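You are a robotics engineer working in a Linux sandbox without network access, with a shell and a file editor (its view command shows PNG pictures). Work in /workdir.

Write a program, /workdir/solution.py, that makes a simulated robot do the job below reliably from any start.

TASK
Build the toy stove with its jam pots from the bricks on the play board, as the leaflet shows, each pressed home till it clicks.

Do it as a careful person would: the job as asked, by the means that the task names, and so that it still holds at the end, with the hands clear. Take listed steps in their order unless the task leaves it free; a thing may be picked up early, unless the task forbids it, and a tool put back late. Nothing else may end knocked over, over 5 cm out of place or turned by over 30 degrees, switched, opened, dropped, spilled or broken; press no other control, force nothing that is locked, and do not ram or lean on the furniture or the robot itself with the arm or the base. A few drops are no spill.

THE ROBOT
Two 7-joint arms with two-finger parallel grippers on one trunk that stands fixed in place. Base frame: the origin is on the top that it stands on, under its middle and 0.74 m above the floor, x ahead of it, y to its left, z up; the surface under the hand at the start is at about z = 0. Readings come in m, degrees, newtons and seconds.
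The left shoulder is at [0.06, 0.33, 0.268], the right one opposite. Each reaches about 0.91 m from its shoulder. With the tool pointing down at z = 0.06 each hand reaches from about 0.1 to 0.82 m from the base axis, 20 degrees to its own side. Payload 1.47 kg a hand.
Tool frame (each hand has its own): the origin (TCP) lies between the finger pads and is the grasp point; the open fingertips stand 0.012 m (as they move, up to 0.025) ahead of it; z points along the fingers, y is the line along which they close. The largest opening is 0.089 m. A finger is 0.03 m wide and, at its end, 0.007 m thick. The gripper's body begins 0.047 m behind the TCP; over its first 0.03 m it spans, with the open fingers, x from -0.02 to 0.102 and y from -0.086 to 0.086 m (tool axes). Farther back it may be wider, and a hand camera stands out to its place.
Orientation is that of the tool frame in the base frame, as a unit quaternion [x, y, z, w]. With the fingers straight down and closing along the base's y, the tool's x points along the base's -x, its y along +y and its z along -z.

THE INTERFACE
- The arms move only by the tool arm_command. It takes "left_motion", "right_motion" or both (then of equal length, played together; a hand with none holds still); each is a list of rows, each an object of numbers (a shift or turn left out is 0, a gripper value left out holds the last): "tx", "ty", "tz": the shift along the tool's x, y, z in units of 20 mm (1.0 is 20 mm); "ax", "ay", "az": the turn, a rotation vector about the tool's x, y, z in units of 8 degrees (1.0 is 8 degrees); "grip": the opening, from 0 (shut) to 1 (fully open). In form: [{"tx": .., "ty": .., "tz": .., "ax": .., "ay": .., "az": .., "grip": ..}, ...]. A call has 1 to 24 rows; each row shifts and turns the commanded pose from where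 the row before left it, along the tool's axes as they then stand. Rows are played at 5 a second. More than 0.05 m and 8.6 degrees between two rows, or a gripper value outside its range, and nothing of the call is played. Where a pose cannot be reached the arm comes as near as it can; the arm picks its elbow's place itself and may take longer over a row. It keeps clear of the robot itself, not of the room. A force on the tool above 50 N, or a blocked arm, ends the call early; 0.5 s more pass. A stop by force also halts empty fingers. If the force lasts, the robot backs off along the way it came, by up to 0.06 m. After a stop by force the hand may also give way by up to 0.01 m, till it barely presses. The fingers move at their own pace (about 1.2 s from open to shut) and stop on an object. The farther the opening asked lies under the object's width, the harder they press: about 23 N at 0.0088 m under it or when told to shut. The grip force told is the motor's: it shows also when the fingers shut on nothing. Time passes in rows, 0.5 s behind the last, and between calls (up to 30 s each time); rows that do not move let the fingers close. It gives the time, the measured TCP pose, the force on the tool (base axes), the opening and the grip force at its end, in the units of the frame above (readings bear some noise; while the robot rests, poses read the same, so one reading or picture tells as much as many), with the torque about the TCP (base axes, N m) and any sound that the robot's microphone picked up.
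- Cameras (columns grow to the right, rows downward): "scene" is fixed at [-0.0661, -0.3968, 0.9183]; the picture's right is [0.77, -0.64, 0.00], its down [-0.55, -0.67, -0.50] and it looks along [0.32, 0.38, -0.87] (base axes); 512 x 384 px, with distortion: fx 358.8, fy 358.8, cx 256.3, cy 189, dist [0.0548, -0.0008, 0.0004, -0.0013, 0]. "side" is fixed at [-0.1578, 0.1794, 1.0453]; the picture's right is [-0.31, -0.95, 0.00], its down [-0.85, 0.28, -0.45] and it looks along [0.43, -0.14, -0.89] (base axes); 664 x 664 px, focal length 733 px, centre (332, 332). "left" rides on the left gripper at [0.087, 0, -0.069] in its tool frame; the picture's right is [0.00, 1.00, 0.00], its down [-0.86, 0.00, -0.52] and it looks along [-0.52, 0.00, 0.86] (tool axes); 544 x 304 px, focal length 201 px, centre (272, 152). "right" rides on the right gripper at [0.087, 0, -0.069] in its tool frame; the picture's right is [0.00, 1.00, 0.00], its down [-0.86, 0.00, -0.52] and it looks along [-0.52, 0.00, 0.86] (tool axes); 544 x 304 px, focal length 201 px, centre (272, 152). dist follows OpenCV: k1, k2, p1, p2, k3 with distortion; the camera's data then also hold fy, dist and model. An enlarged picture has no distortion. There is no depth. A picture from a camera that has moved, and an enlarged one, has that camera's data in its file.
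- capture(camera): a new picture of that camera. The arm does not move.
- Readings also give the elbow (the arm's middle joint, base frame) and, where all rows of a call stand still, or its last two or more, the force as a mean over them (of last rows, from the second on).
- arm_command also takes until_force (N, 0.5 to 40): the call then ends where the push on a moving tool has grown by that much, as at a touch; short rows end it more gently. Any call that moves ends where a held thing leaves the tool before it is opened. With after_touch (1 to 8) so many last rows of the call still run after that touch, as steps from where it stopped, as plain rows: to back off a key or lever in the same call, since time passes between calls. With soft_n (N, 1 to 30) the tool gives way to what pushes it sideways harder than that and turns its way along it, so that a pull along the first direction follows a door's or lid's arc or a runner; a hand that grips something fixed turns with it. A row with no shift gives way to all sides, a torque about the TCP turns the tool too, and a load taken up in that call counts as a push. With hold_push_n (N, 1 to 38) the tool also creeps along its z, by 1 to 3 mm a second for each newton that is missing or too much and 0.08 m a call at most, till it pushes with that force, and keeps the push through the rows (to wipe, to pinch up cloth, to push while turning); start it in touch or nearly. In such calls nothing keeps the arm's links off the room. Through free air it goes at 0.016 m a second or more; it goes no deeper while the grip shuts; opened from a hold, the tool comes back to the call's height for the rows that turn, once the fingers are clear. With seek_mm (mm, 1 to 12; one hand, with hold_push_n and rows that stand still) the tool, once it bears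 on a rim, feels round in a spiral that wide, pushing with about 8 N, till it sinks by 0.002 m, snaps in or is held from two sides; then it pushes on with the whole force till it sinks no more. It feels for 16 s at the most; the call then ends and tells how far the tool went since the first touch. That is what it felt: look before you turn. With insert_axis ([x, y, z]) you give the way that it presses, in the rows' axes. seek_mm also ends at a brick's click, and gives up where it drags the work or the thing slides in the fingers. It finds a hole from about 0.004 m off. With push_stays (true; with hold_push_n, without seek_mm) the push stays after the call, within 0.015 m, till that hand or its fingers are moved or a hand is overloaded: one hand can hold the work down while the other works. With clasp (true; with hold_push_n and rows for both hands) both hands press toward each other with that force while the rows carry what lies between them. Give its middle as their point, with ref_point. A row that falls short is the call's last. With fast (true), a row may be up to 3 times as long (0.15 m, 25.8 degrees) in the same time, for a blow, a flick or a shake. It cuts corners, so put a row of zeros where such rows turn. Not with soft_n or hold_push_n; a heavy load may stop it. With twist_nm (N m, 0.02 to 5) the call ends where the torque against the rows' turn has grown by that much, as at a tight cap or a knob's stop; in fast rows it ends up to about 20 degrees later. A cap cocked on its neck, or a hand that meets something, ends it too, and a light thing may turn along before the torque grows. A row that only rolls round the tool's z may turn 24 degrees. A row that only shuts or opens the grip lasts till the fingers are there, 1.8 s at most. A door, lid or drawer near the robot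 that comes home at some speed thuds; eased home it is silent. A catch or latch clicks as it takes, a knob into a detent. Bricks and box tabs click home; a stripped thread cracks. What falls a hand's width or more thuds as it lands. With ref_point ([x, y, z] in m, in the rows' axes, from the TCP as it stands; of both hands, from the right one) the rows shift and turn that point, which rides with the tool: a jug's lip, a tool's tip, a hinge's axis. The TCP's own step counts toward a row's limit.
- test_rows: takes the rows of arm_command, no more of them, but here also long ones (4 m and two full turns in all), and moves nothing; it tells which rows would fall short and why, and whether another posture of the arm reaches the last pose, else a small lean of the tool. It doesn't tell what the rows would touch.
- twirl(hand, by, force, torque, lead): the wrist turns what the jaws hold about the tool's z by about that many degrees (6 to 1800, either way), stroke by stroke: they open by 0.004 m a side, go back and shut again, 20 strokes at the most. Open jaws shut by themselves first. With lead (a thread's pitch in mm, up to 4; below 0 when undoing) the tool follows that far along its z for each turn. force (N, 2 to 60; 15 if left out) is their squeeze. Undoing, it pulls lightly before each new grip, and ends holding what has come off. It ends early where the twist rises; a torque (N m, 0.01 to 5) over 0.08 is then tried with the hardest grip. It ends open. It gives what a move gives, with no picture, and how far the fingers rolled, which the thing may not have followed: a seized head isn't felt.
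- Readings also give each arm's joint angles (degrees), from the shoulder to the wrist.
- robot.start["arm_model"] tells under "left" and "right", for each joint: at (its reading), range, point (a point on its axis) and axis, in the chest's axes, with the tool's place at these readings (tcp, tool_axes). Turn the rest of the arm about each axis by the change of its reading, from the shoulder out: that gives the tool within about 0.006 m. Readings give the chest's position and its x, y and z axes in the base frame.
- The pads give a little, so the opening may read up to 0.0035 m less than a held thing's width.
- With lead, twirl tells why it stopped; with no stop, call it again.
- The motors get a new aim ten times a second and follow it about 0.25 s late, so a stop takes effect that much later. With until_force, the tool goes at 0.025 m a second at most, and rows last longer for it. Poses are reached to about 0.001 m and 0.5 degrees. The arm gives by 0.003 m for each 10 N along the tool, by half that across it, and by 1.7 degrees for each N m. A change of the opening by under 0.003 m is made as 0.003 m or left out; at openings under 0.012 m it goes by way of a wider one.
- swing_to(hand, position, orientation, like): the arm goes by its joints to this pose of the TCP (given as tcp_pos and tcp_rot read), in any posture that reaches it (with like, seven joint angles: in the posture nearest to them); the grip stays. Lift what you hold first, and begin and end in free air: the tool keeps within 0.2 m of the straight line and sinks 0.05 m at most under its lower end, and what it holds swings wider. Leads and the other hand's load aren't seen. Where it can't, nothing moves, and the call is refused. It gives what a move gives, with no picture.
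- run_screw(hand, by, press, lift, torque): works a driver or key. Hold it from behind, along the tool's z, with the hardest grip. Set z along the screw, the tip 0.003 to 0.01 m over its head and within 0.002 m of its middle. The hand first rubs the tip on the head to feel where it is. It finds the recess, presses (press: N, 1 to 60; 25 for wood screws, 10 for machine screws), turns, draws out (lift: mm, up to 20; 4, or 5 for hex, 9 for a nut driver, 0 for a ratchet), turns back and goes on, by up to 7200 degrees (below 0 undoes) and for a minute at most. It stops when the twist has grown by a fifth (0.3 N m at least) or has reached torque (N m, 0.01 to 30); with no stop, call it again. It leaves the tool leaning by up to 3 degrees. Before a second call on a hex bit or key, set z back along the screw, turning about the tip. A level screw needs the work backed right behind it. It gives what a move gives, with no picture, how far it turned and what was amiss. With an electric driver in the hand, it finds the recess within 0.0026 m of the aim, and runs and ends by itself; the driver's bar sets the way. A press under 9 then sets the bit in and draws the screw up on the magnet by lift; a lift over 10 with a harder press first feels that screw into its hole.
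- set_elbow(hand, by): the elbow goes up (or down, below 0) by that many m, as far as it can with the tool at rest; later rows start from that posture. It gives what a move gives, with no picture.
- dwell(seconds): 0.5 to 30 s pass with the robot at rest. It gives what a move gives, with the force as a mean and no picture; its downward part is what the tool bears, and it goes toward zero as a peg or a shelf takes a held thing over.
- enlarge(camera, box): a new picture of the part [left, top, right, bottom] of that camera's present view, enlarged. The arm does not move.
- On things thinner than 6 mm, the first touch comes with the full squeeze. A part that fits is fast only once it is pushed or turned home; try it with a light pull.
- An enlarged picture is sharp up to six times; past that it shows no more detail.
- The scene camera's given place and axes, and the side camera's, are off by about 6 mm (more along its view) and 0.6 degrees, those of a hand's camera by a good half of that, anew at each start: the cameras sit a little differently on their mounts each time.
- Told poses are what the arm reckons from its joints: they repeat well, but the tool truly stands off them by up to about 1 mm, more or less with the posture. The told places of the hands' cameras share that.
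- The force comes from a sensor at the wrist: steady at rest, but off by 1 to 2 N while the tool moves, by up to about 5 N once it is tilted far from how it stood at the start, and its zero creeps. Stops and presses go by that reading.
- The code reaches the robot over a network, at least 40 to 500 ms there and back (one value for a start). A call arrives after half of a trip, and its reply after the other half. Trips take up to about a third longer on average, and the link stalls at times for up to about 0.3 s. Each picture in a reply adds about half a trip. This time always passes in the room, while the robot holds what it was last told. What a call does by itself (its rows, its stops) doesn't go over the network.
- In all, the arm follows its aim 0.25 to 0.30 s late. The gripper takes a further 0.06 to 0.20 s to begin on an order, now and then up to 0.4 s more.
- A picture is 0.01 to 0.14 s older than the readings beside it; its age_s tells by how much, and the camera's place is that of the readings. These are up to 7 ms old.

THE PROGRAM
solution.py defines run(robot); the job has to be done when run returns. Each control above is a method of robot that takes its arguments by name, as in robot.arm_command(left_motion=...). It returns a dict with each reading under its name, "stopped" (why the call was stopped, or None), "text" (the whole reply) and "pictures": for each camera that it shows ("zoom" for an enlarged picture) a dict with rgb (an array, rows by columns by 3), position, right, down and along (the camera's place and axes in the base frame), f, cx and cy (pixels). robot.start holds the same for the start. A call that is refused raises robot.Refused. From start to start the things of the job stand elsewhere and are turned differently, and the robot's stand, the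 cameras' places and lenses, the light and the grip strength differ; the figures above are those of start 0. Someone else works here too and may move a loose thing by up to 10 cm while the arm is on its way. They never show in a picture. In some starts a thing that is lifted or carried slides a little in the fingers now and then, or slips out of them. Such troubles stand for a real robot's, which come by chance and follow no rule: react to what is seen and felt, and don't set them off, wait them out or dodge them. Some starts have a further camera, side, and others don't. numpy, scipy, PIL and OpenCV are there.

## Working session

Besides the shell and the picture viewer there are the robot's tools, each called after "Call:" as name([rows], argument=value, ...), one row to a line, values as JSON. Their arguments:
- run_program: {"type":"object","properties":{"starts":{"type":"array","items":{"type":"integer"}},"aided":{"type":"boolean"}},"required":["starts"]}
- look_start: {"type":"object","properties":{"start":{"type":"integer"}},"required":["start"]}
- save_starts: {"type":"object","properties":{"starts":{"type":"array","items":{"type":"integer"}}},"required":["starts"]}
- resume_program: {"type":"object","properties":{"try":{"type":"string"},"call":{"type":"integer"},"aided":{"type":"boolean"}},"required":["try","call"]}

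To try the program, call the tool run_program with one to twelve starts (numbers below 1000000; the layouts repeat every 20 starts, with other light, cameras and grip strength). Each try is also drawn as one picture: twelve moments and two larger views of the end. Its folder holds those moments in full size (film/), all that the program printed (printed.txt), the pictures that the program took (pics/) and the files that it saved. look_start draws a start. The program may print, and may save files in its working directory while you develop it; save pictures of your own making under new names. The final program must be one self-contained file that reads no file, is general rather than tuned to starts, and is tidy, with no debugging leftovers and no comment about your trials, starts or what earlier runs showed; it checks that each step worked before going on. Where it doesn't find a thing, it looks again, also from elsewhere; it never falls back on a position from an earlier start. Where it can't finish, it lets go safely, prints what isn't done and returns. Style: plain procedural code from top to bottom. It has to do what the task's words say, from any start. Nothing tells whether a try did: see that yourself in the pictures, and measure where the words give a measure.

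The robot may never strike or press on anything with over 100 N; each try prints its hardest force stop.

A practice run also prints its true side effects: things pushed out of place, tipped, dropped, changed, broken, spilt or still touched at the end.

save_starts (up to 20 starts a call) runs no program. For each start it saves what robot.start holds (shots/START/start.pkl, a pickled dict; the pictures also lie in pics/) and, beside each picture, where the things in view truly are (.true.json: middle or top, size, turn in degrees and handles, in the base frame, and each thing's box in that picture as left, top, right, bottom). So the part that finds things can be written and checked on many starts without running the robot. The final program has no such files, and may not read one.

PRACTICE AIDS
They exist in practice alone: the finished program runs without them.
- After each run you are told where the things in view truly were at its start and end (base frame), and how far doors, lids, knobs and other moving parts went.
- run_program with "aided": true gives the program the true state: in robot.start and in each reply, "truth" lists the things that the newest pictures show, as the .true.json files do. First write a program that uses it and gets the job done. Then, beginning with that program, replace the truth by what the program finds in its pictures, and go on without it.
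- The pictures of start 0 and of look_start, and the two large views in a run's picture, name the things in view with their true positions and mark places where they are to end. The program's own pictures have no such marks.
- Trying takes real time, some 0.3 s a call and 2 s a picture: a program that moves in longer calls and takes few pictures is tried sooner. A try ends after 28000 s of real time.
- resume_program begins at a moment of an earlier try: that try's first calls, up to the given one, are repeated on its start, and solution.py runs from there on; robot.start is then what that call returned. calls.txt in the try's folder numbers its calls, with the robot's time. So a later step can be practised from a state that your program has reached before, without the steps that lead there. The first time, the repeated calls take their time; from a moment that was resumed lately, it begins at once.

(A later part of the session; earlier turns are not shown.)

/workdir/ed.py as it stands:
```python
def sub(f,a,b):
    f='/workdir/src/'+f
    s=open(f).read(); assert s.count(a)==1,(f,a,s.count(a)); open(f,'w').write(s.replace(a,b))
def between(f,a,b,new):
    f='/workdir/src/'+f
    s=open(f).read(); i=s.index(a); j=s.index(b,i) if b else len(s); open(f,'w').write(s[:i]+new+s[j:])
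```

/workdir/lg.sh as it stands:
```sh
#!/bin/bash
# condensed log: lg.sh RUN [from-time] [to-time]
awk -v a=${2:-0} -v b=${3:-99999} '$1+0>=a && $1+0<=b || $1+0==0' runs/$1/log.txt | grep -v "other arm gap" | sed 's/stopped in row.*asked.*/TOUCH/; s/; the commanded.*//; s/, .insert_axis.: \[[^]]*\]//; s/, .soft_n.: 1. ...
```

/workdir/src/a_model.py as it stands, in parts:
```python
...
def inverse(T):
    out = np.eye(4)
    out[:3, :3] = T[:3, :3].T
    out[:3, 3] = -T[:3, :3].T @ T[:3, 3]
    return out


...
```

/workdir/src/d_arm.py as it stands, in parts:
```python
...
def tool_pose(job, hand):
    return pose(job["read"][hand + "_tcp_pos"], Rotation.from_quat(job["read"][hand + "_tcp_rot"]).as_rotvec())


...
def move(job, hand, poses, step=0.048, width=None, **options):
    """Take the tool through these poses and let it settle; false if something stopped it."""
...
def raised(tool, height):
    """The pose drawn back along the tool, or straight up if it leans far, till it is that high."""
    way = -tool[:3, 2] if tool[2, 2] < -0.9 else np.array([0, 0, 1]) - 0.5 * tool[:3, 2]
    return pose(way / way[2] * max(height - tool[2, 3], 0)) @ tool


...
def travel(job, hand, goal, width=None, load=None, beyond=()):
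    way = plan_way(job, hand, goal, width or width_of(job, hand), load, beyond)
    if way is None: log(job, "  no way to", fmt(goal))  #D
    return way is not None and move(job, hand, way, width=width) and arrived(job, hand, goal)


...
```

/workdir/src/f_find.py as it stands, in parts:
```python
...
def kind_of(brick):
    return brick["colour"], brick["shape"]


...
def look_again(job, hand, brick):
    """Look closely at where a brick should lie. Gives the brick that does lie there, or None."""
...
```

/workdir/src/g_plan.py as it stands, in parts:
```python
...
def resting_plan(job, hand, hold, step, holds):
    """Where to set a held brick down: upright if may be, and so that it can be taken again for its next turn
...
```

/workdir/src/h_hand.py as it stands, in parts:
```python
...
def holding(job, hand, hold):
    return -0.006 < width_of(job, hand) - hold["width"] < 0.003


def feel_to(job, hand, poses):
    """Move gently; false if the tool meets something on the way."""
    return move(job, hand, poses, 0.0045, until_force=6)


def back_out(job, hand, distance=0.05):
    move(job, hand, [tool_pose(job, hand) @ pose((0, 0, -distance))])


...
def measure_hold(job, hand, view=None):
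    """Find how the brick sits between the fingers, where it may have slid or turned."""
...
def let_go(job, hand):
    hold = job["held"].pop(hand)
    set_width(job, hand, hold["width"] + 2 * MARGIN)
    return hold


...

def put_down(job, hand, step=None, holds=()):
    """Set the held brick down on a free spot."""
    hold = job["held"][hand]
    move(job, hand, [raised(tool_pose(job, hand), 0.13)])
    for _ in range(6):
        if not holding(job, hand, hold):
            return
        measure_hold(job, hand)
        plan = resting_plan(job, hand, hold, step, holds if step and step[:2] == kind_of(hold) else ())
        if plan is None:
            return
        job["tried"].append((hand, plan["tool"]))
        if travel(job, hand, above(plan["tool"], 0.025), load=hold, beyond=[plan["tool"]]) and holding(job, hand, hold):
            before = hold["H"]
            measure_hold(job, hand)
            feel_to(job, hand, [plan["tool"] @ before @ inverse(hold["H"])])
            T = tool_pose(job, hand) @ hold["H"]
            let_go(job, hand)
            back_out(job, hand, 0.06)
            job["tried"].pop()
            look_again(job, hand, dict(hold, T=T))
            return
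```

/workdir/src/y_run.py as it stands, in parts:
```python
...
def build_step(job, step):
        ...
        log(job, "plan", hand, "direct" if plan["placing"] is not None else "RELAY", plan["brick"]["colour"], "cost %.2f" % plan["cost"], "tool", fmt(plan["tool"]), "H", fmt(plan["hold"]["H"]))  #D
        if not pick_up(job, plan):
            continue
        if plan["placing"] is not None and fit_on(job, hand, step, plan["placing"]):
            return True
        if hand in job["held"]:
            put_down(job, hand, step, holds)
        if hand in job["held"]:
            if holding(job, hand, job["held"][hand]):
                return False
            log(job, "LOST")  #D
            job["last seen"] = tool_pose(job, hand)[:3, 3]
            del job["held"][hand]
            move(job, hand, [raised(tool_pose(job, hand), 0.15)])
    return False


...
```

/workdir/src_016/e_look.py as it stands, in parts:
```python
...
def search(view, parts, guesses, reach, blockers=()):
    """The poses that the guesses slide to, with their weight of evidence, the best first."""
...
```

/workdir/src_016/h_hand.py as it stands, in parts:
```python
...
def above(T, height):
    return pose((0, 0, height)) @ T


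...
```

```bash
cd /workdir && cat src/b_fit.py src/c_room.py; cat rep.py
```

```text
# ---------------------------------------------------------------- fitting models to pictures


def camera_pose(picture):
    T = np.eye(4)
    T[:3, :3] = Rotation.from_matrix(np.array([picture[k] for k in ("right", "down", "along")]).T).as_matrix()
    T[:3, 3] = picture["position"]
    return T


def gradients(image):
    smooth = cv2.GaussianBlur(image, (0, 0), 0.9)
    return cv2.Scharr(smooth, cv2.CV_32F, 1, 0) / 32, cv2.Scharr(smooth, cv2.CV_32F, 0, 1) / 32


def make_view(picture, correction=np.eye(4)):
    """A picture with its camera's corrected pose, its field of edge directions, its gradients in linear light
    (which place an edge truly) and its tone: warmth, greenness and light."""
    told = camera_pose(picture)
    rgb = np.asarray(picture["rgb"], np.float32)
    gx, gy = gradients(np.sqrt(rgb + 6))
    xx, yy, xy = (gx * gx).sum(2), (gy * gy).sum(2), (gx * gy).sum(2)
    grain = float(np.sqrt(np.percentile(xx + yy, 35))) + 0.004
    scale = (xx + yy) * 0.5 + 0.5 * cv2.GaussianBlur(xx + yy, (0, 0), 2.0) + (2.5 * grain) ** 2
    red, green, blue = np.log(cv2.GaussianBlur(rgb, (0, 0), 1.2) + 4).transpose(2, 0, 1)
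    return {"T": told @ correction, "told": told, "f": picture["f"], "size": np.array(rgb.shape[1::-1]),
            "centre": np.array([picture["cx"], picture["cy"]]) - 0.5,
            "rgb": rgb,  #D
            "field": np.dstack([(xx - yy) / scale, 2 * xy / scale]), "gradients": gradients(((rgb + 6) / 100) ** 2.2),
            "clearness": (xx + yy) / (xx + yy + (3 * grain) ** 2), "strength": (xx + yy) ** 0.25,
            "tone": np.dstack([red - blue, green - (red + blue) / 2, green])}


def project(view, points):
    q = apply(inverse(view["T"]), points)
    return view["f"] * q[..., :2] / np.maximum(q[..., 2:], 1e-3) + view["centre"]


def in_picture(view, pixels, border=0):
    return ((pixels > border) & (pixels < view["size"] - 1 - border)).all(-1)


def on_level(view, pixels, z):
    """Where the rays through these pixels come down to height z."""
    flat = (np.asarray(pixels, float) - view["centre"]) / view["f"]
    rays = np.concatenate([flat, np.ones(flat.shape[:-1] + (1,))], -1) @ view["T"][:3, :3].T
    return view["T"][:3, 3] + rays * (z - view["T"][2, 3]) / np.minimum(rays[..., 2:], -1e-3)


def pixel_size(view, point):
    return max(apply(inverse(view["T"]), point)[2], 0.04) / view["f"]


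def sample(image, pixels):
    pixels = np.asarray(pixels, np.float32)
    return cv2.remap(image, pixels[..., 0], pixels[..., 1], cv2.INTER_LINEAR, borderMode=cv2.BORDER_CONSTANT)


def project_edges(view, rows, T):
    """Pixels of the edge samples and the edges' normals in the picture."""
    pixels = project(view, apply(T, rows[:, :3]))
    along = project(view, apply(T, rows[:, :3] + 1e-4 * rows[:, 3:6])) - pixels
    along /= norm(along)[:, None] + 1e-12
    return pixels, np.stack([-along[:, 1], along[:, 0]], 1)


def slide_search(view, rows, T, reach):
    """The best match of the edges when shifted by up to reach (m) across the view: its score and pose."""
    if len(rows) < 8:
        return 0.0, T
    pixels, normals = project_edges(view, rows, T)
    middle = apply(T, rows[:, :3].mean(0))
    size = pixel_size(view, middle)
    keep = in_picture(view, pixels, -reach / size)
    if keep.sum() < 8:
        return 0.0, T
    cells, (nx, ny) = np.round(pixels[keep]).astype(int), normals[keep].T
    low, span = cells.min(0), int(reach / size) + 1
    width, height = cells.max(0) - low + 1
    template = np.zeros((height, width, 2), np.float32)
    np.add.at(template, (cells[:, 1] - low[1], cells[:, 0] - low[0]), np.stack([nx * nx - ny * ny, 2 * nx * ny], 1))
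    shift = np.array([[1, 0, span - low[0]], [0, 1, span - low[1]]], float)
    window = cv2.warpAffine(view["field"], shift, (width + 2 * span, height + 2 * span), flags=cv2.INTER_NEAREST)
    scores = cv2.GaussianBlur(cv2.matchTemplate(window, template, cv2.TM_CCORR), (0, 0), max(0.7, 0.0003 / size))
    _, best, _, place = cv2.minMaxLoc(scores)
    moved = on_level(view, project(view, middle) + np.array(place) - span, middle[2])
    return best / keep.sum(), pose(moved - middle) @ T


def edge_offsets(view, pixels, normals, reach):
    """How far along its normal the picture's edge lies from each sample, and how clear that edge is (0 to 1)."""
    steps = np.arange(-np.ceil(2 * reach) - 1, np.ceil(2 * reach) + 2) / 2
    spots = pixels[:, None] + steps[None, :, None] * normals[:, None]
    gx, gy = (sample(gradient, spots) for gradient in view["gradients"])
    nx, ny = normals[:, None, :1], normals[:, None, 1:]
    across, along = norm(gx * nx + gy * ny), norm(gy * nx - gx * ny)
    before, here, after = across[:, :-2], across[:, 1:-1], across[:, 2:]
    peaks = (here >= before) & (here > after) & (here > 1.5 * along[:, 1:-1])
    merit = peaks * sample(view["strength"], spots[:, 1:-1]) * np.exp(-(steps[1:-1] / reach) ** 2)
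    pick = np.arange(len(pixels)), merit.argmax(1)
    bend = np.minimum(before[pick] - 2 * here[pick] + after[pick], -1e-12)
    offsets = steps[1:-1][pick[1]] + np.clip(0.25 * (before[pick] - after[pick]) / bend, -0.5, 0.5)
    clear = sample(view["clearness"], spots[:, 1:-1])[pick]
    return offsets, clear * peaks[pick] * in_picture(view, pixels, 3)


def refine(views, parts, T, blockers=(), prior=None, reach=0.0012):
    """Fit a model's pose to the edges in the views. prior is (pose, spread of shift and turn in the model's axes).
    Gives the pose and the share of the model's edges that the pictures bear out."""
    anchor, spread = prior or (T, (0.02, 0.02, 0.02, 0.5, 0.5, 0.5))
    stiff = 1 / np.array(spread) ** 2
    for stage in (1.0, 0.6, 0.35):
        models = []
        for view in views:
            size = pixel_size(view, T[:3, 3])
            step = float(np.clip(3 * size, 0.0008, 0.002))
            models.append((view, visible_edges(parts, T, view["T"][:3, 3], blockers, step), size))
        for _ in range(4):
            off = inverse(T) @ anchor
            A, b = np.diag(stiff), stiff * np.concatenate([off[:3, 3], turn_of(off)])
            good, count = 0.0, 1e-9
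            for view, rows, size in models:
                if len(rows) == 0:
                    continue
                window = max(stage * reach / size, 1.5)
                pixels, normals = project_edges(view, rows, T)
                offsets, clear = edge_offsets(view, pixels, normals, window)
                M = inverse(view["T"]) @ T
                q = apply(M, rows[:, :3])
                pull = np.column_stack([normals, -(normals * q[:, :2]).sum(1) / q[:, 2]]) * view["f"] / q[:, 2:]
                pull = pull @ M[:3, :3]
                J = np.hstack([pull, np.cross(rows[:, :3], pull)])
                weight = clear / (1 + (2.5 * offsets / window) ** 2) * (size / 0.0006) ** 2
                A += J.T @ (weight[:, None] * J)
                b += J.T @ (weight * offsets)
                good += (clear * (np.abs(offsets) < max(1.0, 0.0004 / size))).sum()
                count += in_picture(view, pixels, 3).sum()
            change = np.linalg.solve(A, b)
            T = T @ pose(change[:3], change[3:])
    return T, good / count


# ---------------------------------------------------------------- the gripper and the room round it

HANDS = {"left": 1, "right": -1}
OPENING = 0.0889
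FINGER = ((0.0, 0.018, 0.007), (0.018, 0.039, 0.0115), (0.039, 0.053, 0.017), (0.053, 0.08, 0.041))
FINGER_HALF = 0.015
HOUSING = (((-0.021, 0, -0.08), (0.0315, 0.05, -0.045)), ((-0.045, 0, -0.295), (0.045, 0.045, -0.077)),
           ((-0.06, 0, -0.13), (-0.035, 0.025, -0.078)), ((0.04, 0, -0.13), (0.112, 0.02, -0.074)),
           ((0.072, 0, -0.08), (0.101, 0.02, -0.062)))
LEAFLET_LEAN = 0.3
CELL = 0.004
CORNER = np.array([-0.05, -0.9])
CELLS = CORNER + CELL * np.dstack(np.mgrid[:225, :470])


def tip_reach(width):
    """How far the fingertips stand ahead of the TCP at this opening."""
    return np.sqrt(0.055 ** 2 - (width / 2 - 0.009) ** 2) - 0.03


def gripper_boxes(closed, opened):
    """Low and high corners, in the tool's axes, of what the gripper's +y half sweeps between two openings."""
    tip = tip_reach(closed)
    fingers = [((-FINGER_HALF, closed / 2, tip - end), (FINGER_HALF, opened / 2 + thick, tip - begin))
               for begin, end, thick in FINGER]
    return np.array(fingers + list(HOUSING))


def finger_solids(tool, width):
    boxes = gripper_boxes(width, width)[:len(FINGER)]
    return [(tool @ pose((low + high) / 2 * (1, side, 1)), (high - low) / 2 + 0.0006, False)
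            for low, high in boxes for side in (1, -1)]


@lru_cache
def surface_points(shape):
    """Points all over a brick, 2 to 3 mm apart."""
    points = []
    for T, half, is_round in solids_of(shape, np.eye(4)):
        lattice = np.stack(np.meshgrid(*[np.linspace(-1, 1, int(2 * h / 0.0028) + 2) for h in half]), -1).reshape(-1, 3)
        lattice = lattice[np.abs(lattice).max(1) == 1]
        if is_round:
            lattice[:, :2] /= np.maximum(norm(lattice[:, :2]), 1)[:, None]
        points.append(apply(T, lattice * half))
    return np.vstack(points)


def built_parts(job):
    return [(shape, job["plate"] @ seat) for shape, seat in job["model"]]


def model_top(job):
    return max(T[2, 3] + SHAPES[shape][2] for shape, T in built_parts(job)) + STUD_H


def model_solids(job):
    return [body_solid(shape, T) for shape, T in built_parts(job)]


def share_hidden(job, shape, T, eye):
    """How much of a brick the model hides from eye."""
    return hidden(apply(T, visible_edges([(shape, np.eye(4))], T, eye, (), 0.003)[:, :3]), eye, model_solids(job)).mean()


def all_parts(job, skip=()):
    return built_parts(job) + [(brick["shape"], brick["T"]) for brick in job["loose"]
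                               if not any(brick is other for other in skip)]


def obstacle_points(job, near, skip=()):
    """Points on the model and on the loose bricks near a place."""
    return np.vstack([np.zeros((0, 3))] + [apply(T, surface_points(shape)) for shape, T in all_parts(job, skip)
                                           if norm(T[:2, 3] - near[:2]) < 0.2])


def cell_value(grid, points):
    index = np.round((np.asarray(points)[..., :2] - CORNER) / CELL).astype(int)
    return grid[np.clip(index[..., 0], 0, grid.shape[0] - 1), np.clip(index[..., 1], 0, grid.shape[1] - 1)]


def gap_to_points(tool, boxes, points):
    x, y, z = tool[:3, :3].T @ (points - tool[:3, 3]).T
    y, gap = np.abs(y), 0.02
    for low, high in boxes:
        near = (z > low[2] - gap) & (z < high[2] + gap) & (y > low[1] - gap) & (y < high[1] + gap)
        local = np.column_stack([x[near], y[near], z[near]])
        gap = norm(np.maximum(np.maximum(low - local, local - high), 0)).min(initial=gap)
    return gap


def points_on(tool, boxes, layers):
    shares = np.stack(np.meshgrid((0, 0.5, 1), (0, 0.5, 1), np.linspace(0, 1, layers)), -1).reshape(-1, 3)
    points = (boxes[:, None, 0] + shares * (boxes[:, None, 1] - boxes[:, None, 0])).reshape(-1, 3)
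    return apply(tool, np.vstack([points, points * (1, -1, 1)]))


def lowest_of(tool, boxes):
    return points_on(tool, boxes, 2)[:, 2].min()


def gap_to_tall_things(job, tool, boxes):
    """What stands behind the board is the leaflet, which leans back."""
    points = points_on(tool, boxes, 5)
    points[:, 0] -= LEAFLET_LEAN * points[:, 2] * (points[:, 0] > job["centre"][0] + 0.15)
    return cell_value(job["room"], points).min()


def gap_to_floor(job, tool, boxes):
    points = points_on(tool, boxes[:1], 2)
    return (points[:, 2] - cell_value(job["floor"], points)).min()


def robot_solids(job, extra):
    """The arms' feet and the camera post."""
    discs = [(job["shoulder"][hand], 0.06) for hand in HANDS] + [((0, 0), 0.05), ((0.045, 0), 0.025)]
    return [(pose((*centre, 0.14)), np.array([radius + extra, radius + extra, 0.15]), True) for centre, radius in discs]


def disc(radius):
    size = 2 * int(round(radius)) + 1
    return cv2.getStructuringElement(cv2.MORPH_ELLIPSE, (size, size))


def footprints(job):
    """The cells under the model and under the loose bricks."""
    mask = np.zeros(CELLS.shape[:2], np.uint8)
    for shape, T in all_parts(job):
        outline = np.int32(np.round((apply(T, surface_points(shape))[:, :2] - CORNER) / CELL))[:, ::-1]
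        cv2.fillConvexPoly(mask, cv2.convexHull(np.ascontiguousarray(outline)), 1)
    return mask > 0


def update_room(job):
    """Work out the floor's height and the distance to the nearest tall thing from all that was seen so far.
    Each cell is judged by the views that look down on it most steeply. Things at the sides may have a rim that
    overhangs."""
    labels, count = ndimage.label(cv2.morphologyEx(np.uint8(job["board"]), cv2.MORPH_OPEN, disc(2)))
    board = np.zeros(labels.shape, np.uint8)
    if count:
        largest = labels == 1 + np.bincount(labels.ravel())[1:].argmax()
        cv2.fillConvexPoly(board, cv2.convexHull(cv2.findNonZero(np.uint8(largest))), 1)
    job["floor"] = BOARD * cv2.dilate(board, disc(1))
    covered = np.uint8((job["slant of bare"] > job["slant of seen"] + 0.25) & ~footprints(job) & (board == 0))
    core = cv2.morphologyEx(covered, cv2.MORPH_OPEN, disc(0.034 / CELL))
    tall = (cv2.dilate(core, disc(0.016 / CELL)) & cv2.morphologyEx(covered, cv2.MORPH_OPEN, disc(0.01 / CELL))) > 0
    tall = cv2.dilate(np.uint8(tall), np.ones((1, 9), np.uint8)) > 0
    for T, half, _ in robot_solids(job, 0):
        tall |= norm(CELLS - T[:2, 3]) < half[0]
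    job["room"] = ndimage.distance_transform_edt(~tall) * CELL
import sys,re
for run in sys.argv[1:]:
    L=open(f'runs/{run}/log.txt').read().split('\n'); print('==',run); line=''
    for l in L:
        t=l[:6].strip()
        if 'STEP' in l:
            print(line); m=re.search(r"STEP (\d+) \('(\w+)', '(.*?)'",l); line='%s %2s %s %s:'%(t,m.group(1),m.group(2),m.group(3)[:9])
        elif ' plan ' in l and 'no plan' not in l: m=re.search(r'plan (\w+) (\w+) (\w+) cost ([\d.]+)',l); line+=' [%s %s %s]'%(m.group(1)[0],m.group(2)[0],m.group(4)[:-1])
        elif '  before ' in l: a=[float(x) for x in re.search(r'\[(.*?)\]',l).group(1).split()]; line+=' e%.1f'%((a[0]**2+a[1]**2)**.5)
        elif '  after ' in l: a=re.search(r'\[(.*?)\]',l).group(1).split(); line+=(' CLICK' if 'True' in l else ' miss%s'%a[2])
        elif '  proud ' in l: a=re.search(r'\[(.*?)\]',l).group(1).split(); line+=' p%s(q%s)'%(a[2],l.split()[-1][1:])
        elif "'until_force': 3" in l: line+=' TIPS'+('+' if 'click' in l else '-')
        elif '  hold ' in l:
            a=[float(x) for g in re.findall(r'\[(.*?)\]',l)[:2] for x in g.split()]; q=float(re.search(r'q ([\d.]+)',l).group(1))
            if max(map(abs,a[:3]))>1.8 or max(map(abs,a[3:]))>3 or q<0.5: line+=' hold(%.0f,%.0f,%.0f|%.0f,%.0f,%.0f q%.2f)'%(*a,q)
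        elif 'LOST' in l: line+=' LOST'
        elif 'no plan' in l: line+=' NOPLAN'
        elif 'no way' in l: line+=' NOWAY'
        elif 'doubt' in l: line+=' doubt'
        elif 'MISSING' in l: line+=l
        elif 'Traceback' in l or 'Error' in l: line+=' '+l
        elif 'test_rows' in l: line+=' short'
        elif 'thud' in l: line+=' THUD'
        elif 'stopped in' in l and 'as was asked' not in l and 'it sank' not in l: line+=' STOP(%s@%s)'%(l.split('hand):')[-1][:45],t)
        elif 'stopped in' in l and "'until_force': 6" in l: line+=' touch@'+t
    print(line)
```

```bash
cd /workdir && cat > /tmp/p.py <<'EOF'
from ed import *
between("h_hand.py", "def put_down(", None, '''def put_down(job, hand, step, holds):
    """Set the held brick down on a free spot: on one that suits the step, or else where the hand parks."""
    hold = job["held"][hand]
    move(job, hand, [raised(tool_pose(job, hand), 0.13)])
    for _ in range(6):
        if not holding(job, hand, hold):
            return
        measure_hold(job, hand)
        plan = resting_plan(job, hand, hold, step, holds if step[:2] == kind_of(hold) else ())
        if plan is None:
            break
        job["tried"].append((hand, plan["tool"]))
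        if travel(job, hand, above(plan["tool"], 0.025), load=hold, beyond=[plan["tool"]]) and holding(job, hand, hold):
            job["tried"].pop()
            before = hold["H"]
            measure_hold(job, hand)
            return set_down(job, hand, plan["tool"] @ before @ inverse(hold["H"]))
    travel(job, hand, job["parking"][hand], load=hold)
    set_down(job, hand, above(tool_pose(job, hand), -tool_pose(job, hand)[2, 3]))
''')
sub("h_hand.py", "def put_down(", '''def set_down(job, hand, tool):
    """Go toward this pose till the held brick touches, let go of it and see how it lies."""
    feel_to(job, hand, [tool])
    T = tool_pose(job, hand) @ job["held"][hand]["H"]
    hold = let_go(job, hand)
    back_out(job, hand, 0.06)
    look_again(job, hand, dict(hold, T=T))


def put_down(''')
sub("y_run.py", '''            if holding(job, hand, job["held"][hand]):
                return False
''', '')
EOF
python3 /tmp/p.py
python3 - <<'EOF'
s=open('/workdir/rep.py').read()
s=s.replace("""elif "'until_force': 3" in l: line+=' TIPS'+('+' if 'click' in l else '-')""","""elif 'hold_push_n' in l:
            f=int(re.search(r"hold_push_n': (\\d+)",l).group(1))
            if f==16 and ' w 0.0' in l: line+=' TIPS'
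            if 'heard' in l: line+=' %s@%d'%(l.split('heard: ')[1].replace(', ','+').strip(),f)
        elif 'heard' in l and 'thud' not in l: line+=' HEARD(%s@%s)'%(l.split('heard: ')[1],t)
        elif 'DROP' in l: line+=' DROP@'+t""")
s=s.replace("line+=(' CLICK' if 'True' in l else ' miss%s'%a[2])","line+=('' if 'True' in l else ' miss%s'%a[2])")
open('/workdir/rep.py','w').write(s)
EOF
./build.sh
```

```text
2007 solution.py
```

Call:
run_program(starts=[22,23,24])

```text
start 22: the program ran to its end; ended at 1660 s after 808 calls; force stops 0; side effects: none; picture: runs/022_start22/film.png
truly, at the start (base frame, m): green base plate middle [0.278, 0.059, 0.011], turned -88.0 degrees; black two-by-three brick middle [0.193, 0.243, 0.016], turned 79.0 degrees; white two-by-three brick middle [0.418, 0.033, 0.018], turned -31.0 degrees; white two-by-three brick middle [0.373, 0.495, 0.012], turned 146.0 degrees; orange two-by-three brick middle [0.391, 0.178, 0.018], turned -164.0 degrees; white two-by-three brick middle [0.514, 0.226, 0.016], turned 149.0 degrees; white two-by-three brick middle [0.28, 0.314, 0.018], turned 144.0 degrees; dark grey three-by-three building plate middle [0.482, -0.166, 0.011], turned 170.0 degrees; dark grey three-by-three building plate middle [0.116, -0.116, 0.005], turned 126.0 degrees; white one-by-six brick middle [0.174, -0.015, 0.012], turned -90.0 degrees; purple round brick middle [0.128, -0.026, 0.012], turned 109.0 degrees; blue round brick middle [0.376, 0.417, 0.012], turned -46.0 degrees; red round plate middle [0.317, -0.292, 0.009], turned 165.0 degrees; blue round brick middle [0.187, 0.425, 0.012], turned 76.0 degrees; yellow one-by-two brick middle [0.573, 0.392, 0.012], turned 4.0 degrees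; black round plate middle [0.215, -0.214, 0.011], turned 121.0 degrees
truly, at the end (base frame, m): green base plate middle [0.26, 0.066, 0.011], turned -89.0 degrees; black two-by-three brick middle [0.252, 0.065, 0.024], turned -179.0 degrees; white two-by-three brick middle [0.252, 0.034, 0.024], turned -179.0 degrees; white two-by-three brick middle [0.251, 0.097, 0.024], turned 0.0 degrees; orange two-by-three brick middle [0.252, 0.065, 0.043], turned -179.0 degrees; white two-by-three brick middle [0.252, 0.033, 0.043], turned 0.0 degrees; white two-by-three brick middle [0.251, 0.097, 0.043], turned 0.0 degrees; dark grey three-by-three building plate middle [0.251, 0.089, 0.056], turned -180.0 degrees; dark grey three-by-three building plate middle [0.252, 0.041, 0.056], turned -180.0 degrees; white one-by-six brick middle [0.268, 0.066, 0.069], turned -90.0 degrees; purple round brick middle [0.243, 0.097, 0.069], turned -90.0 degrees; blue round brick middle [0.244, 0.033, 0.069], turned -180.0 degrees; red round plate middle [0.243, 0.097, 0.082], turned -90.0 degrees; blue round brick middle [0.244, 0.033, 0.088], turned -179.0 degrees; yellow one-by-two brick middle [0.268, 0.065, 0.088], turned -90.0 degrees; black round plate middle [0.244, 0.034, 0.101], turned -179.0 degrees

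start 23: the program ran to its end; ended at 2373 s after 1136 calls; force stops 0; side effects: none; picture: runs/022_start23/film.png
truly, at the start (base frame, m): green base plate middle [0.278, 0.159, 0.011], turned -88.0 degrees; black two-by-three brick middle [0.201, 0.369, 0.018], turned 167.0 degrees; white two-by-three brick middle [0.269, 0.53, 0.012], turned 111.0 degrees; white two-by-three brick middle [0.246, 0.259, 0.018], turned 4.0 degrees; orange two-by-three brick middle [0.385, 0.074, 0.018], turned -51.0 degrees; white two-by-three brick middle [0.429, 0.161, 0.018], turned 72.0 degrees; white two-by-three brick middle [0.371, 0.538, 0.012], turned 15.0 degrees; dark grey three-by-three building plate middle [0.448, -0.213, 0.005], turned 163.0 degrees; dark grey three-by-three building plate middle [0.223, -0.022, 0.011], turned -129.0 degrees; white one-by-six brick middle [0.095, 0.008, 0.012], turned 55.0 degrees; purple round brick middle [0.219, -0.171, 0.018], turned 175.0 degrees; blue round brick middle [0.449, 0.497, 0.018], turned 105.0 degrees; red round plate middle [0.278, -0.187, 0.01], turned 180.0 degrees; blue round brick middle [0.08, 0.419, 0.012], turned 107.0 degrees; yellow one-by-two brick middle [0.364, 0.381, 0.018], turned 30.0 degrees; black round plate middle [0.068, -0.113, 0.005], turned 72.0 degrees
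truly, at the end (base frame, m): green base plate middle [0.454, 0.183, 0.024], turned -120.0 degrees; black two-by-three brick middle [0.446, 0.185, 0.036], turned -30.0 degrees; white two-by-three brick middle [0.43, 0.157, 0.033], turned -30.0 degrees; white two-by-three brick middle [0.246, 0.259, 0.018], turned 4.0 degrees; orange two-by-three brick middle [0.385, 0.074, 0.018], turned -51.0 degrees; white two-by-three brick middle [0.461, 0.212, 0.042], turned -30.0 degrees; white two-by-three brick middle [0.458, 0.27, 0.018], turned 58.0 degrees; dark grey three-by-three building plate middle [0.448, -0.213, 0.005], turned 163.0 degrees; dark grey three-by-three building plate middle [0.223, -0.022, 0.011], turned -129.0 degrees; white one-by-six brick middle [0.095, 0.008, 0.012], turned 55.0 degrees; purple round brick middle [0.219, -0.171, 0.018], turned 175.0 degrees; blue round brick middle [0.449, 0.497, 0.018], turned 105.0 degrees; red round plate middle [0.278, -0.187, 0.01], turned 179.0 degrees; blue round brick middle [0.08, 0.419, 0.012], turned 107.0 degrees; yellow one-by-two brick middle [0.364, 0.381, 0.018], turned 30.0 degrees; black round plate middle [0.068, -0.113, 0.005], turned 72.0 degrees
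Not built in: white 2x3 brick
Not built in: orange 2x3 brick
Not built in: white 2x3 brick
Not built in: white 2x3 brick
Not built in: grey 3x3 plate
Not built in: grey 3x3 plate
Not built in: white 1x6 brick
Not built in: purple round brick
Not built in: blue round brick
Not built in: red round plate
Not built in: blue round brick
Not built in: yellow 1x2 brick
Not built in: black round plate
Not built in: red small round brick

start 24: the program ran to its end; ended at 2469 s after 889 calls; force stops 0; side effects: none; picture: runs/022_start24/film.png
truly, at the start (base frame, m): green base plate middle [0.278, 0.059, 0.011], turned -88.0 degrees; black two-by-three brick middle [0.102, 0.436, 0.012], turned 171.0 degrees; white two-by-three brick middle [0.184, 0.307, 0.015], turned 10.0 degrees; white two-by-three brick middle [0.24, 0.254, 0.018], turned -166.0 degrees; orange two-by-three brick middle [0.424, 0.074, 0.018], turned -112.0 degrees; white two-by-three brick middle [0.284, 0.407, 0.016], turned 179.0 degrees; white two-by-three brick middle [0.505, 0.231, 0.017], turned -141.0 degrees; dark grey three-by-three building plate middle [0.411, -0.036, 0.011], turned -122.0 degrees; dark grey three-by-three building plate middle [0.143, -0.021, 0.005], turned 180.0 degrees; white one-by-six brick middle [0.298, -0.183, 0.018], turned -176.0 degrees; purple round brick middle [0.21, -0.263, 0.018], turned -32.0 degrees; blue round brick middle [0.399, 0.198, 0.018], turned 166.0 degrees; red round plate middle [0.152, -0.121, 0.005], turned -43.0 degrees; blue round brick middle [0.593, 0.362, 0.012], turned -151.0 degrees; yellow one-by-two brick middle [0.35, 0.219, 0.018], turned 169.0 degrees; black round plate middle [0.35, -0.293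, 0.008], turned -63.0 degrees
truly, at the end (base frame, m): green base plate middle [0.295, 0.211, 0.025], turned -120.0 degrees; black two-by-three brick middle [0.285, 0.217, 0.035], turned -30.0 degrees; white two-by-three brick middle [0.184, 0.307, 0.015], turned 10.0 degrees; white two-by-three brick middle [0.269, 0.19, 0.039], turned 150.0 degrees; orange two-by-three brick middle [0.424, 0.074, 0.018], turned -112.0 degrees; white two-by-three brick middle [0.301, 0.245, 0.035], turned -30.0 degrees; white two-by-three brick middle [0.398, 0.283, 0.018], turned 150.0 degrees; dark grey three-by-three building plate middle [0.411, -0.036, 0.011], turned -122.0 degrees; dark grey three-by-three building plate middle [0.143, -0.021, 0.005], turned 180.0 degrees; white one-by-six brick middle [0.298, -0.183, 0.018], turned -176.0 degrees; purple round brick middle [0.21, -0.263, 0.018], turned -32.0 degrees; blue round brick middle [0.399, 0.198, 0.018], turned 166.0 degrees; red round plate middle [0.152, -0.121, 0.005], turned -43.0 degrees; blue round brick middle [0.593, 0.362, 0.012], turned -151.0 degrees; yellow one-by-two brick middle [0.35, 0.219, 0.018], turned 169.0 degrees; black round plate middle [0.35, -0.293, 0.008], turned -64.0 degrees
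Not built in: white 2x3 brick
Not built in: orange 2x3 brick
Not built in: white 2x3 brick
Not built in: white 2x3 brick
Not built in: grey 3x3 plate
Not built in: grey 3x3 plate
Not built in: white 1x6 brick
Not built in: purple round brick
Not built in: blue round brick
Not built in: red round plate
Not built in: blue round brick
Not built in: yellow 1x2 brick
Not built in: black round plate
Not built in: red small round brick
```

```bash
cd /workdir; python3 rep.py 022_start22 022_start23 022_start24 | cut -c1-700
```

```text
== 022_start22
 151.2 MISSING [] 16
151.2  1 black 2x3 brick: [l R 5.3] doubt [l d 2.0] e0.3 click@18 p0.(q.69)
267.8  2 white 2x3 brick: [l d 2.4] e0.2 click@13 p0.1(q.84)
309.6  3 white 2x3 brick: [l d 2.3] hold(-0,-0,-4|-2,0,0 q0.77) e0.8 click@18 p0.3(q.76)
353.5  4 orange 2x3 brick: [l d 2.0] e0.6 click@18 p-0.1(q.72)
388.1  5 white 2x3 brick: [l d 3.7] e0.4 click@18 p0.(q.81)
430.4  6 white 2x3 brick: [r R 4.5] short short short NOWAY [l R 4.8] [l d 2.1] hold(1,-1,-4|-2,0,0 q0.76) e0.1 click@18 p-0.1(q.75)
499.1  7 grey 3x3 plate: [r d 4.8] e0.2 click@26 p-0.2(q.74)
546.9  8 grey 3x3 plate: [r d 5.7] e0.3 miss0.7 p2.7(q.79) TIPS click@27 p-0.(q.77)
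616.7  9 white 1x6 brick: [r d 2.1] doubt [r d 2.1] e0.1 click@22 p0.(q.84)
693.1 10 purple round bri: [r d 4.5] e0.2 click@13 p-0.(q.71)
733.3 11 blue round bri: [l d 2.5] e0.1 click@13 p0.1(q.71)
776.4 12 red round pla: [r d 7.1] hold(0,-0,-0|1,-0,5 q0.81) e0.5 click@13 p-0.1(q.76)
822.2 13 blue round bri: [l R 4.3] [l d 1.9] e0.3 click@13 p-0.2(q.60)
893.3 14 yellow 1x2 brick: [l d 4.4] e0.4 click@13 p0.3(q.74)
931.8 15 black round pla: [r d 5.1] [r d 4.9] [r d 5.6] [r d 2.6] [r d 2.6] [r d 2.6] [r d 2.6] e0.4 click@18 p-0.5(q.68)
1506.3 16 red small rou: [l d 3.8] e0.3 miss-2.1 hold(0,3,5|23,-4,-1 q0.75) p0.3(q.36) p-0.(q.25) p-0.4(q.11) p1.(q.14) doubt [l d 7.1] [l d 4.9] hold(-0,1,-1|-4,-1,-0 q0.80) e0.4 click@18 pop@2 miss-1.4 p0.1(q.79) TIPS click@16 p-0.2(q.74)
== 022_start23
 127.9 MISSING [] 16
127.9  1 black 2x3 brick: [l R 4.2] hold(-0,-0,-3|-0,2,-0 q0.77) [l d 2.0] e0.4 click@22 p0.(q.73)
182.6  2 white 2x3 brick: [l d 2.5] e0.4 click@18 p0.1(q.86)
212.5  3 white 2x3 brick: [l d 2.1] e0.2 miss2.8 touch@283.3 doubt [l d 2.1] hold(-0,-1,-4|-1,0,0 q0.82) [l d 2.1] hold(0,-0,-3|-1,-0,0 q0.80) [l d 2.1] touch@963.3 [l d 2.1] hold(0,-0,-4|-1,0,-0 q0.81) hold(-0,-1,-5|-1,-0,-0 q0.84) touch@1096.5 [l d 2.1] hold(-0,-0,-6|-2,0,0 q0.83) hold(-0,-1,-4|-1,0,0 q0.84) [l d 2.1] touch@1353.8 [l d 2.1] hold(-0,-1,-6|-1,0,0 q0.81) [l d 2.1] touch@1625.9 [l d 2.1] [l d 2.1] THUD LOST [l d 2.4] STOP( the held thing left the tool; the commanded @1881.9) LOST [l d 2.1] touch@1960.7 doubt [l d 4.1] short short short NOWAY
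== 022_start24
 115.9 MISSING [] 16
115.9  1 black 2x3 brick: [l R 5.2] hold(-0,-2,-2|-4,-0,-0 q0.77) STOP( the held thing left the tool; the commanded @147.8) LOST [l R 34.9] [l R 5.3] touch@200.6 [l d 2.0] hold(-1,-0,-4|0,0,-0 q0.66) e0.4 click@18 p0.1(q.64)
232.8  2 white 2x3 brick: [l d 2.4] e0.4 click@18 p0.2(q.83)
270.7  3 white 2x3 brick: [l d 4.2] e0.4 miss-1.5 hold(0,0,4|1,0,0 q0.71) touch@329.2 doubt doubt [l d 3.9] doubt doubt [r d 5.8] doubt doubt [l d 6.3] [l d 2.1] touch@1871.0 [l d 2.1] [l d 2.1] [l d 2.1] touch@2041.6 [l d 2.1] [l d 2.1] hold(-0,-1,-3|-2,-0,0 q0.70) touch@2163.9 [l d 2.1] [l d 2.1] [l d 2.1] hold(0,-1,-2|-2,-0,-0 q0.80) doubt [l d 2.1] hold(-0,-1,-4|-3,-0,0 q0.75) doubt
```

View /workdir/runs/022_start23/film.png

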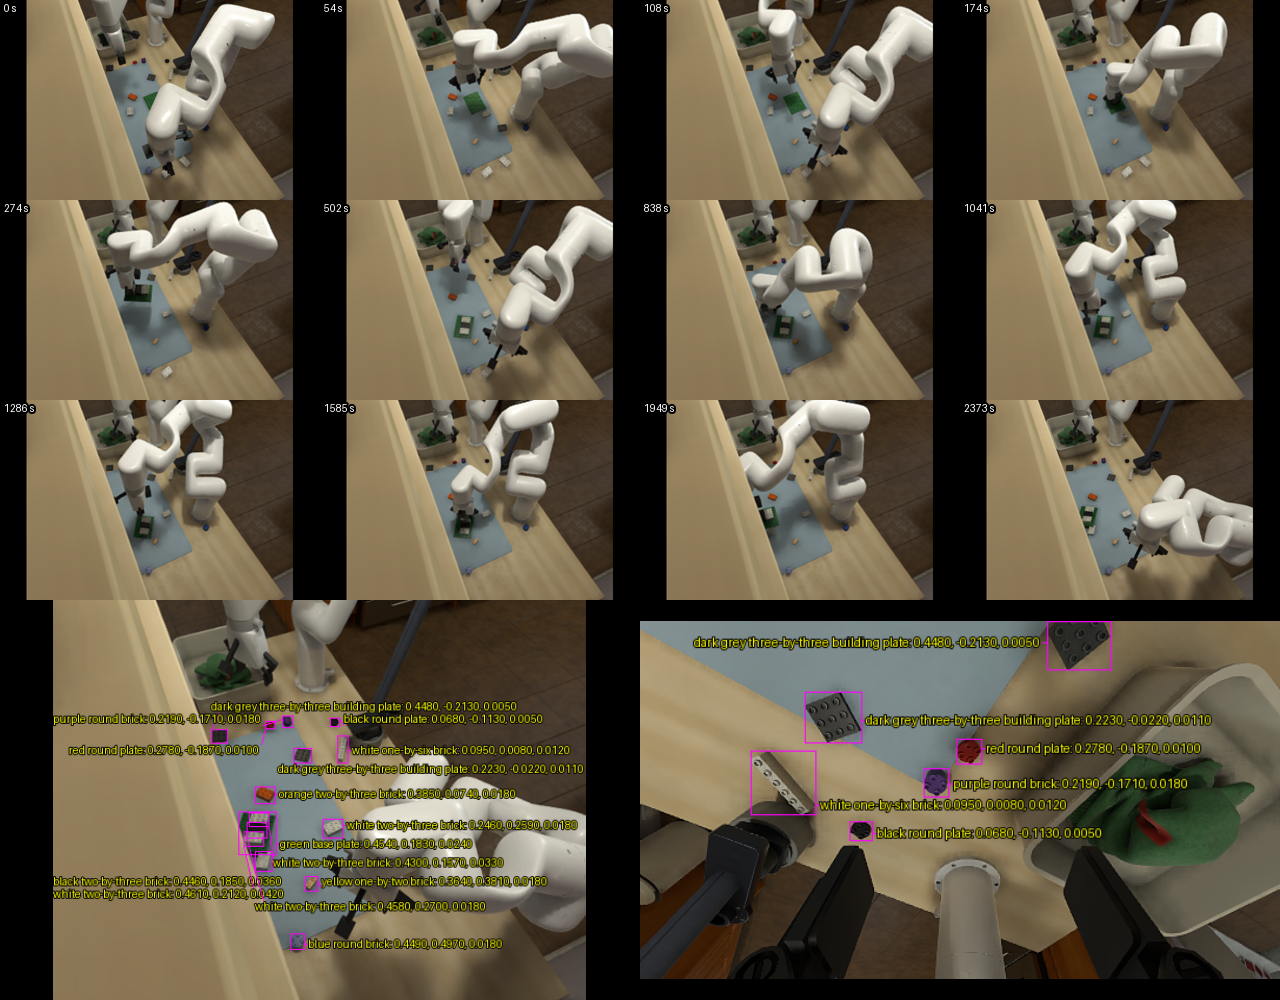

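```bash
cd /workdir && W=200 ./lg.sh 022_start23 228 290 | grep -v picture; echo; W=200 ./lg.sh 022_start24 290 335 | grep -v picture
```

```text
 228.6 > l 19 [266.6 127.2 83.5] yaw 91.6 lean 0.5 F [-0.2, 0.1, 0.2] w 47.6 28
 228.6 hold [ 0.3 0.3 -0.6] [-0.7 -0.1 0.5] q 0.81 H [-3. -0.3 30.5] [179.2 0.5 -90.3]
 228.6 plate [273.2 162.1 5.8] [ 0.2 0. -88.5] q 0.80 outline -0.000
 230.1 > l 2 [266.8 124.5 79.9] yaw 91.3 lean 0.6 F [-0.2, 0.3, 0.0] w 47.6 27
 232.4 > l 8 {'until_force': 6} [265.3 124.9 51.2] yaw 91.3 lean 1.0 F [-0.2, -0.1, 0.1] w 47.6 27
 232.4 hold [-0.1 0.3 0.1] [0.3 0.1 0.1] q 0.84 H [-3.3 -0.2 30.4] [179.6 0.4 -90.3]
 232.4 plate [273. 162.3 5.9] [ 0.1 0.1 -88.5] q 0.72 outline -0.000
 232.4 hover [-0.8 -1.1 8.6] [0.3 0.4 0.2]
 233.9 > l 2 [265.7 126.3 48.1] yaw 90.8 lean 0.6 F [-0.3, 0.0, 0.0] w 47.6 27
 233.9 before [-0.1 0.2 5.5] [ 0.1 0. -0.3]
 235.1 > l 7 {'until_force': 4} [266.1 125.7 46.7] yaw 90.8 lean 0.6 F [0.0, -0.1, 0.3] w 47.6 26 TOUCH
 236.7 > l 5 {'hold_push_n': 13} [266.5 125.6 46.7] yaw 90.6 lean 0.7 F [-1.5, -1.5, 10.6] w 47.6 27
 238.3 > l 5 {'hold_push_n': 18} [266.5 125.5 46.7] yaw 90.8 lean 0.7 F [-2.1, -0.2, 17.9] w 47.6 27
 239.9 > l 5 {'hold_push_n': 22} [266.6 125.5 46.7] yaw 90.8 lean 0.5 F [-1.6, 1.2, 22.6] w 47.6 27
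 241.6 > l 5 {'hold_push_n': 26} [266.5 125.6 46.5] yaw 90.8 lean 0.4 F [0.4, -1.6, 22.8] w 47.6 27
 243.2 > l 5 {'hold_push_n': 18} [266.5 125.6 46.5] yaw 90.8 lean 0.4 F [1.5, -0.1, 18.6] w 47.6 26
 244.8 > l 5 {'hold_push_n': 10} [264.8 127. 45.2] yaw 91.0 lean 0.6 F [0.1, -0.1, 11.0] w 47.6 26
 246.4 > l 5 {'hold_push_n': 2} [263.6 127.9 45.4] yaw 90.6 lean 0.8 F [0.2, -1.4, 2.8] w 47.6 27
 246.4 after False [-2.3 1.9 2.8] [ 0.2 0.3 -0.5]
 246.4 hold [-0.2 0. -0.1] [0.3 0. 0. ] q 0.82 H [-3.3 0. 30.5] [179.8 0.3 -90.3]
 248.1 > l 4 [265. 127.4 84.8] yaw 91.1 lean 0.6 F [-0.2, -0.1, -0.5] w 47.6 26
 248.1 hold [ 0.3 -0.1 0.2] [0. 0.2 0.1] q 0.82 H [-3.3 -0.3 30.3] [179.8 0.2 -90.4]
 248.1 plate [270.6 161.1 7.7] [ -1.2 -0.2 -87.8] q 0.14 outline 0.704
 248.1 plate [306.5 181.5 7.5] [ -0.2 -0.9 -89. ] q 0.13 outline 0.387
 248.1 plate [292.8 184.7 6.8] [ 1.2 -0.1 -86.5] q 0.17 outline 0.296
 252.2 > l 11 [273.3 161.9 251.2] yaw 142.1 lean 0.1 F [-0.1, 0.4, -0.6] w 47.6 27
 252.2 plate [ 35.4 479.9 21.8] [ 0.6 -0.2 -52. ] q 0.11 outline 0.747
 252.2 plate [ 39. 518.3 19.5] [ -0.9 -0.1 -53.8] q 0.13 outline 0.367
 252.2 plate [ 46.6 518.5 21.4] [ 0.5 -0.9 -142.2] q 0.14 outline 0.298
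 258.2 > l 13 [313.1 161.7 249.7] yaw 66.8 lean 0.5 F [0.0, 0.2, -0.6] w 47.6 27
 258.2 plate [596.5 6. 2.8] [ -0.9 -1.1 -91.5] q 0.25 outline 0.652
 258.2 plate [613.8 21.5 2. ] [-0.9 0.1 -1.6] q 0.26 outline 0.422
 258.2 plate [596.3 22. 3.7] [-0.9 -0.4 -1.6] q 0.25 outline 0.460
 267.0 > l 21 [313.2 162. 249.8] yaw -133.9 lean 0.6 F [-0.1, 0.2, -0.6] w 47.6 26
 267.0 plate [600.3 24.7 -10.4] [ 0.3 -0.2 -94.6] q 0.18 outline 0.636
 267.0 plate [574.7 8.7 -7.8] [ 0.3 0.2 -1.6] q 0.14 outline 0.371
 267.0 plate [581.5 19.2 -9.6] [-0.3 0.2 -3.5] q 0.14 outline 0.420
 273.6 > l 10 [393.2 162.4 249.2] yaw 153.7 lean 0.2 F [-0.1, 0.0, -0.7] w 47.6 27
 273.6 plate [ 42.5 447.3 14.3] [ 1.1 0.1 -130.4] q 0.12 outline 0.801
 273.6 plate [ 41.5 498.2 14.2] [ 0.8 0.1 -43.7] q 0.10 outline 0.401
 273.6 plate [ 31.7 496.1 9.1] [ -0.8 1.1 -133.2] q 0.09 outline 0.564
 277.5 > l 2 [393. 162.3 249.3] yaw 153.7 lean 0.2 F [0.0, 0.1, -0.5] w 47.6 27
 277.5 hold [-0.2 -0.7 -0.1] [-0.1 -0.1 -0.2] q 0.86 H [-2.6 -0.2 30.3] [179.7 0.2 -90.2]
 281.3 > l 14 [364.7 250.4 61.3] yaw 59.7 lean 0.4 F [-0.2, 0.4, -0.4] w 47.6 27
 281.3 hold [-0.4 0.9 0.3] [ 0.1 -0. -0.1] q 0.81 H [-3.5 0.2 30. ] [179.8 0.3 -90.1]
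 283.3 > l 7 {'until_force': 6} [365.1 249. 45. ] yaw 59.7 lean 0.4 F [-0.3, 0.3, 0.8] w 47.6 27 TOUCH
 284.5 > l 1 [365.2 248.9 44.8] yaw 60.0 lean 0.5 F [-0.1, 0.2, 0.1] w 55.5 0
 285.8 > l 3 [364.5 249. 104.9] yaw 60.0 lean 0.4 F [-0.2, 0.1, -0.2] w 55.5 0
 285.8 doubt m0.21 q0.83
 285.8 identify [367. 252. 25.] | 2x3 brick m0.23 q0.84 h0.00 o0.04 t0 | 2x3 brick m0.22 q0.84 h0.00 o0.05 t0 | 2x3 brick m-0.09 q0.53 h0.00 o0.06 t5

 290.6 > l 8 {'until_force': 4} [268.5 26.5 47.6] yaw 91.5 lean 0.4 F [0.2, 0.0, 0.5] w 47.5 20 head pan, tilt: [6.8, 61.5] TOUCH
 292.3 > l 5 {'hold_push_n': 13} [269. 25.8 47.3] yaw 91.5 lean 0.3 F [-0.6, -0.3, 10.8] w 47.5 20 head pan, tilt: [6.8, 61.5]
 293.9 > l 5 {'hold_push_n': 18} [269. 25.8 47.2] yaw 91.5 lean 0.2 F [-0.3, 0.9, 17.4] w 47.5 20 head pan, tilt: [6.8, 61.5]
 295.5 > l 5 {'hold_push_n': 22} [269.2 25.7 45.8] yaw 91.5 lean 0.2 F [-1.2, 0.5, 20.6] w 47.5 20 head pan, tilt: [6.8, 61.5]
 297.1 > l 5 {'hold_push_n': 26} [269.2 25.4 43.4] yaw 91.5 lean 0.3 F [-0.3, 0.7, 23.6] w 47.5 20 head pan, tilt: [6.8, 61.5]
 298.7 > l 5 {'hold_push_n': 18} [269.1 25.4 43.4] yaw 91.5 lean 0.3 F [-0.7, -1.7, 18.1] w 47.5 21 head pan, tilt: [6.8, 61.5]
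 300.3 > l 5 {'hold_push_n': 10} [267.8 28.5 42. ] yaw 91.6 lean 0.2 F [0.1, 0.7, 10.3] w 47.5 20 head pan, tilt: [6.8, 61.5]
 301.9 > l 5 {'hold_push_n': 2} [266.9 29.5 41.9] yaw 91.5 lean 0.3 F [0.9, -2.2, 2.7] w 47.5 20 head pan, tilt: [6.8, 61.5]
 301.9 after False [-1.1 3. -1.5] [ 0.1 0.2 -0.3]
 301.9 hold [0.4 0. 4.4] [0.6 0.2 0.1] q 0.71 H [-3.2 0.1 26.6] [-179.6 -0.3 -90. ]
 304.2 > l 5 [267.3 27.6 82. ] yaw 91.5 lean 0.4 F [0.0, -0.2, -0.5] w 47.5 19 head pan, tilt: [6.8, 61.5]
 304.2 hold [-0.1 -0.1 -0.1] [-0. -0.1 -0.1] q 0.75 H [-3.1 0.3 26.7] [-179.7 -0.2 -89.9]
 304.2 plate [273. 62.7 6.4] [ -1.2 0.2 -87.9] q 0.13 outline 0.696
 304.2 plate [293.6 80.2 7.1] [ 2.1 -0.4 -87.8] q 0.18 outline 0.236
 304.2 plate [306.2 68.5 4.6] [ -0.2 -0.2 -88.5] q 0.11 outline 0.528
 307.8 > l 8 [273.8 61.5 250.1] yaw 128.9 lean 0.3 F [0.0, -0.2, -0.7] w 47.5 20 head pan, tilt: [6.8, 61.5]
 311.3 > l 13 [314.7 62.4 250.5] yaw 53.7 lean 0.4 F [-0.2, -0.3, -0.4] w 47.5 20 head pan, tilt: [6.8, 61.5]
 311.3 plate [577.1 -70. 17.8] [ -1.6 0.3 -89.8] q 0.20 outline 0.979
 311.3 plate [593.8 -53.9 18.6] [ 0.4 -0.4 0.3] q 0.23 outline 0.404
 311.3 plate [609.1 -53.8 19.3] [0.6 0.1 0.4] q 0.23 outline 0.458
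 319.9 > l 21 [315.1 62.5 250. ] yaw -146.6 lean 0.2 F [-0.2, -0.3, -0.6] w 47.5 20 head pan, tilt: [6.8, 61.5]
 322.8 > l 10 [394.6 62.6 250.4] yaw 141.4 lean 0.1 F [-0.3, -0.2, -0.7] w 47.5 19 head pan, tilt: [6.8, 61.5]
 324.0 > l 2 [394.5 62.6 250.4] yaw 141.5 lean 0.1 F [-0.3, -0.2, -0.7] w 47.5 20 head pan, tilt: [6.8, 61.5]
 324.0 hold [ 0.1 0.2 -0.2] [ 0.1 0. -0.1] q 0.76 H [-3.4 0.2 26.9] [-179.6 -0.2 -89.9]
 327.8 > l 14 [268.8 185.4 58.7] yaw 59.8 lean 0.3 F [-0.1, -0.8, 1.6] w 47.5 19 head pan, tilt: [6.8, 61.5]
 327.8 hold [-0.3 -0.1 0.4] [-0.2 -0.1 -0.2] q 0.72 H [-3.3 0.5 26.5] [-179.8 -0.1 -89.7]
 329.2 > l 7 {'until_force': 6} [269.2 184.7 55.3] yaw 60.0 lean 0.5 F [-0.4, 0.2, 2.4] w 47.5 20 head pan, tilt: [6.8, 61.5] TOUCH
 330.2 > l 1 [268.6 185.2 55.1] yaw 60.0 lean 0.7 F [-0.1, -0.2, 0.4] w 55.5 0 head pan, tilt: [6.8, 61.5]
 331.4 > l 3 [268.2 186.1 114.5] yaw 60.0 lean 0.4 F [-0.1, -0.2, 0.1] w 55.5 0 head pan, tilt: [6.8, 61.5]
 331.4 doubt m0.18 q0.78
 331.4 identify [271. 188. 38.] | round plate m-0.14 q0.58 h0.00 o0.35 t82 | 2x3 brick m-0.40 q0.28 h0.09 o0.16 t4 | round plate m-0.42 q0.29 h0.10 o0.18 t18
```

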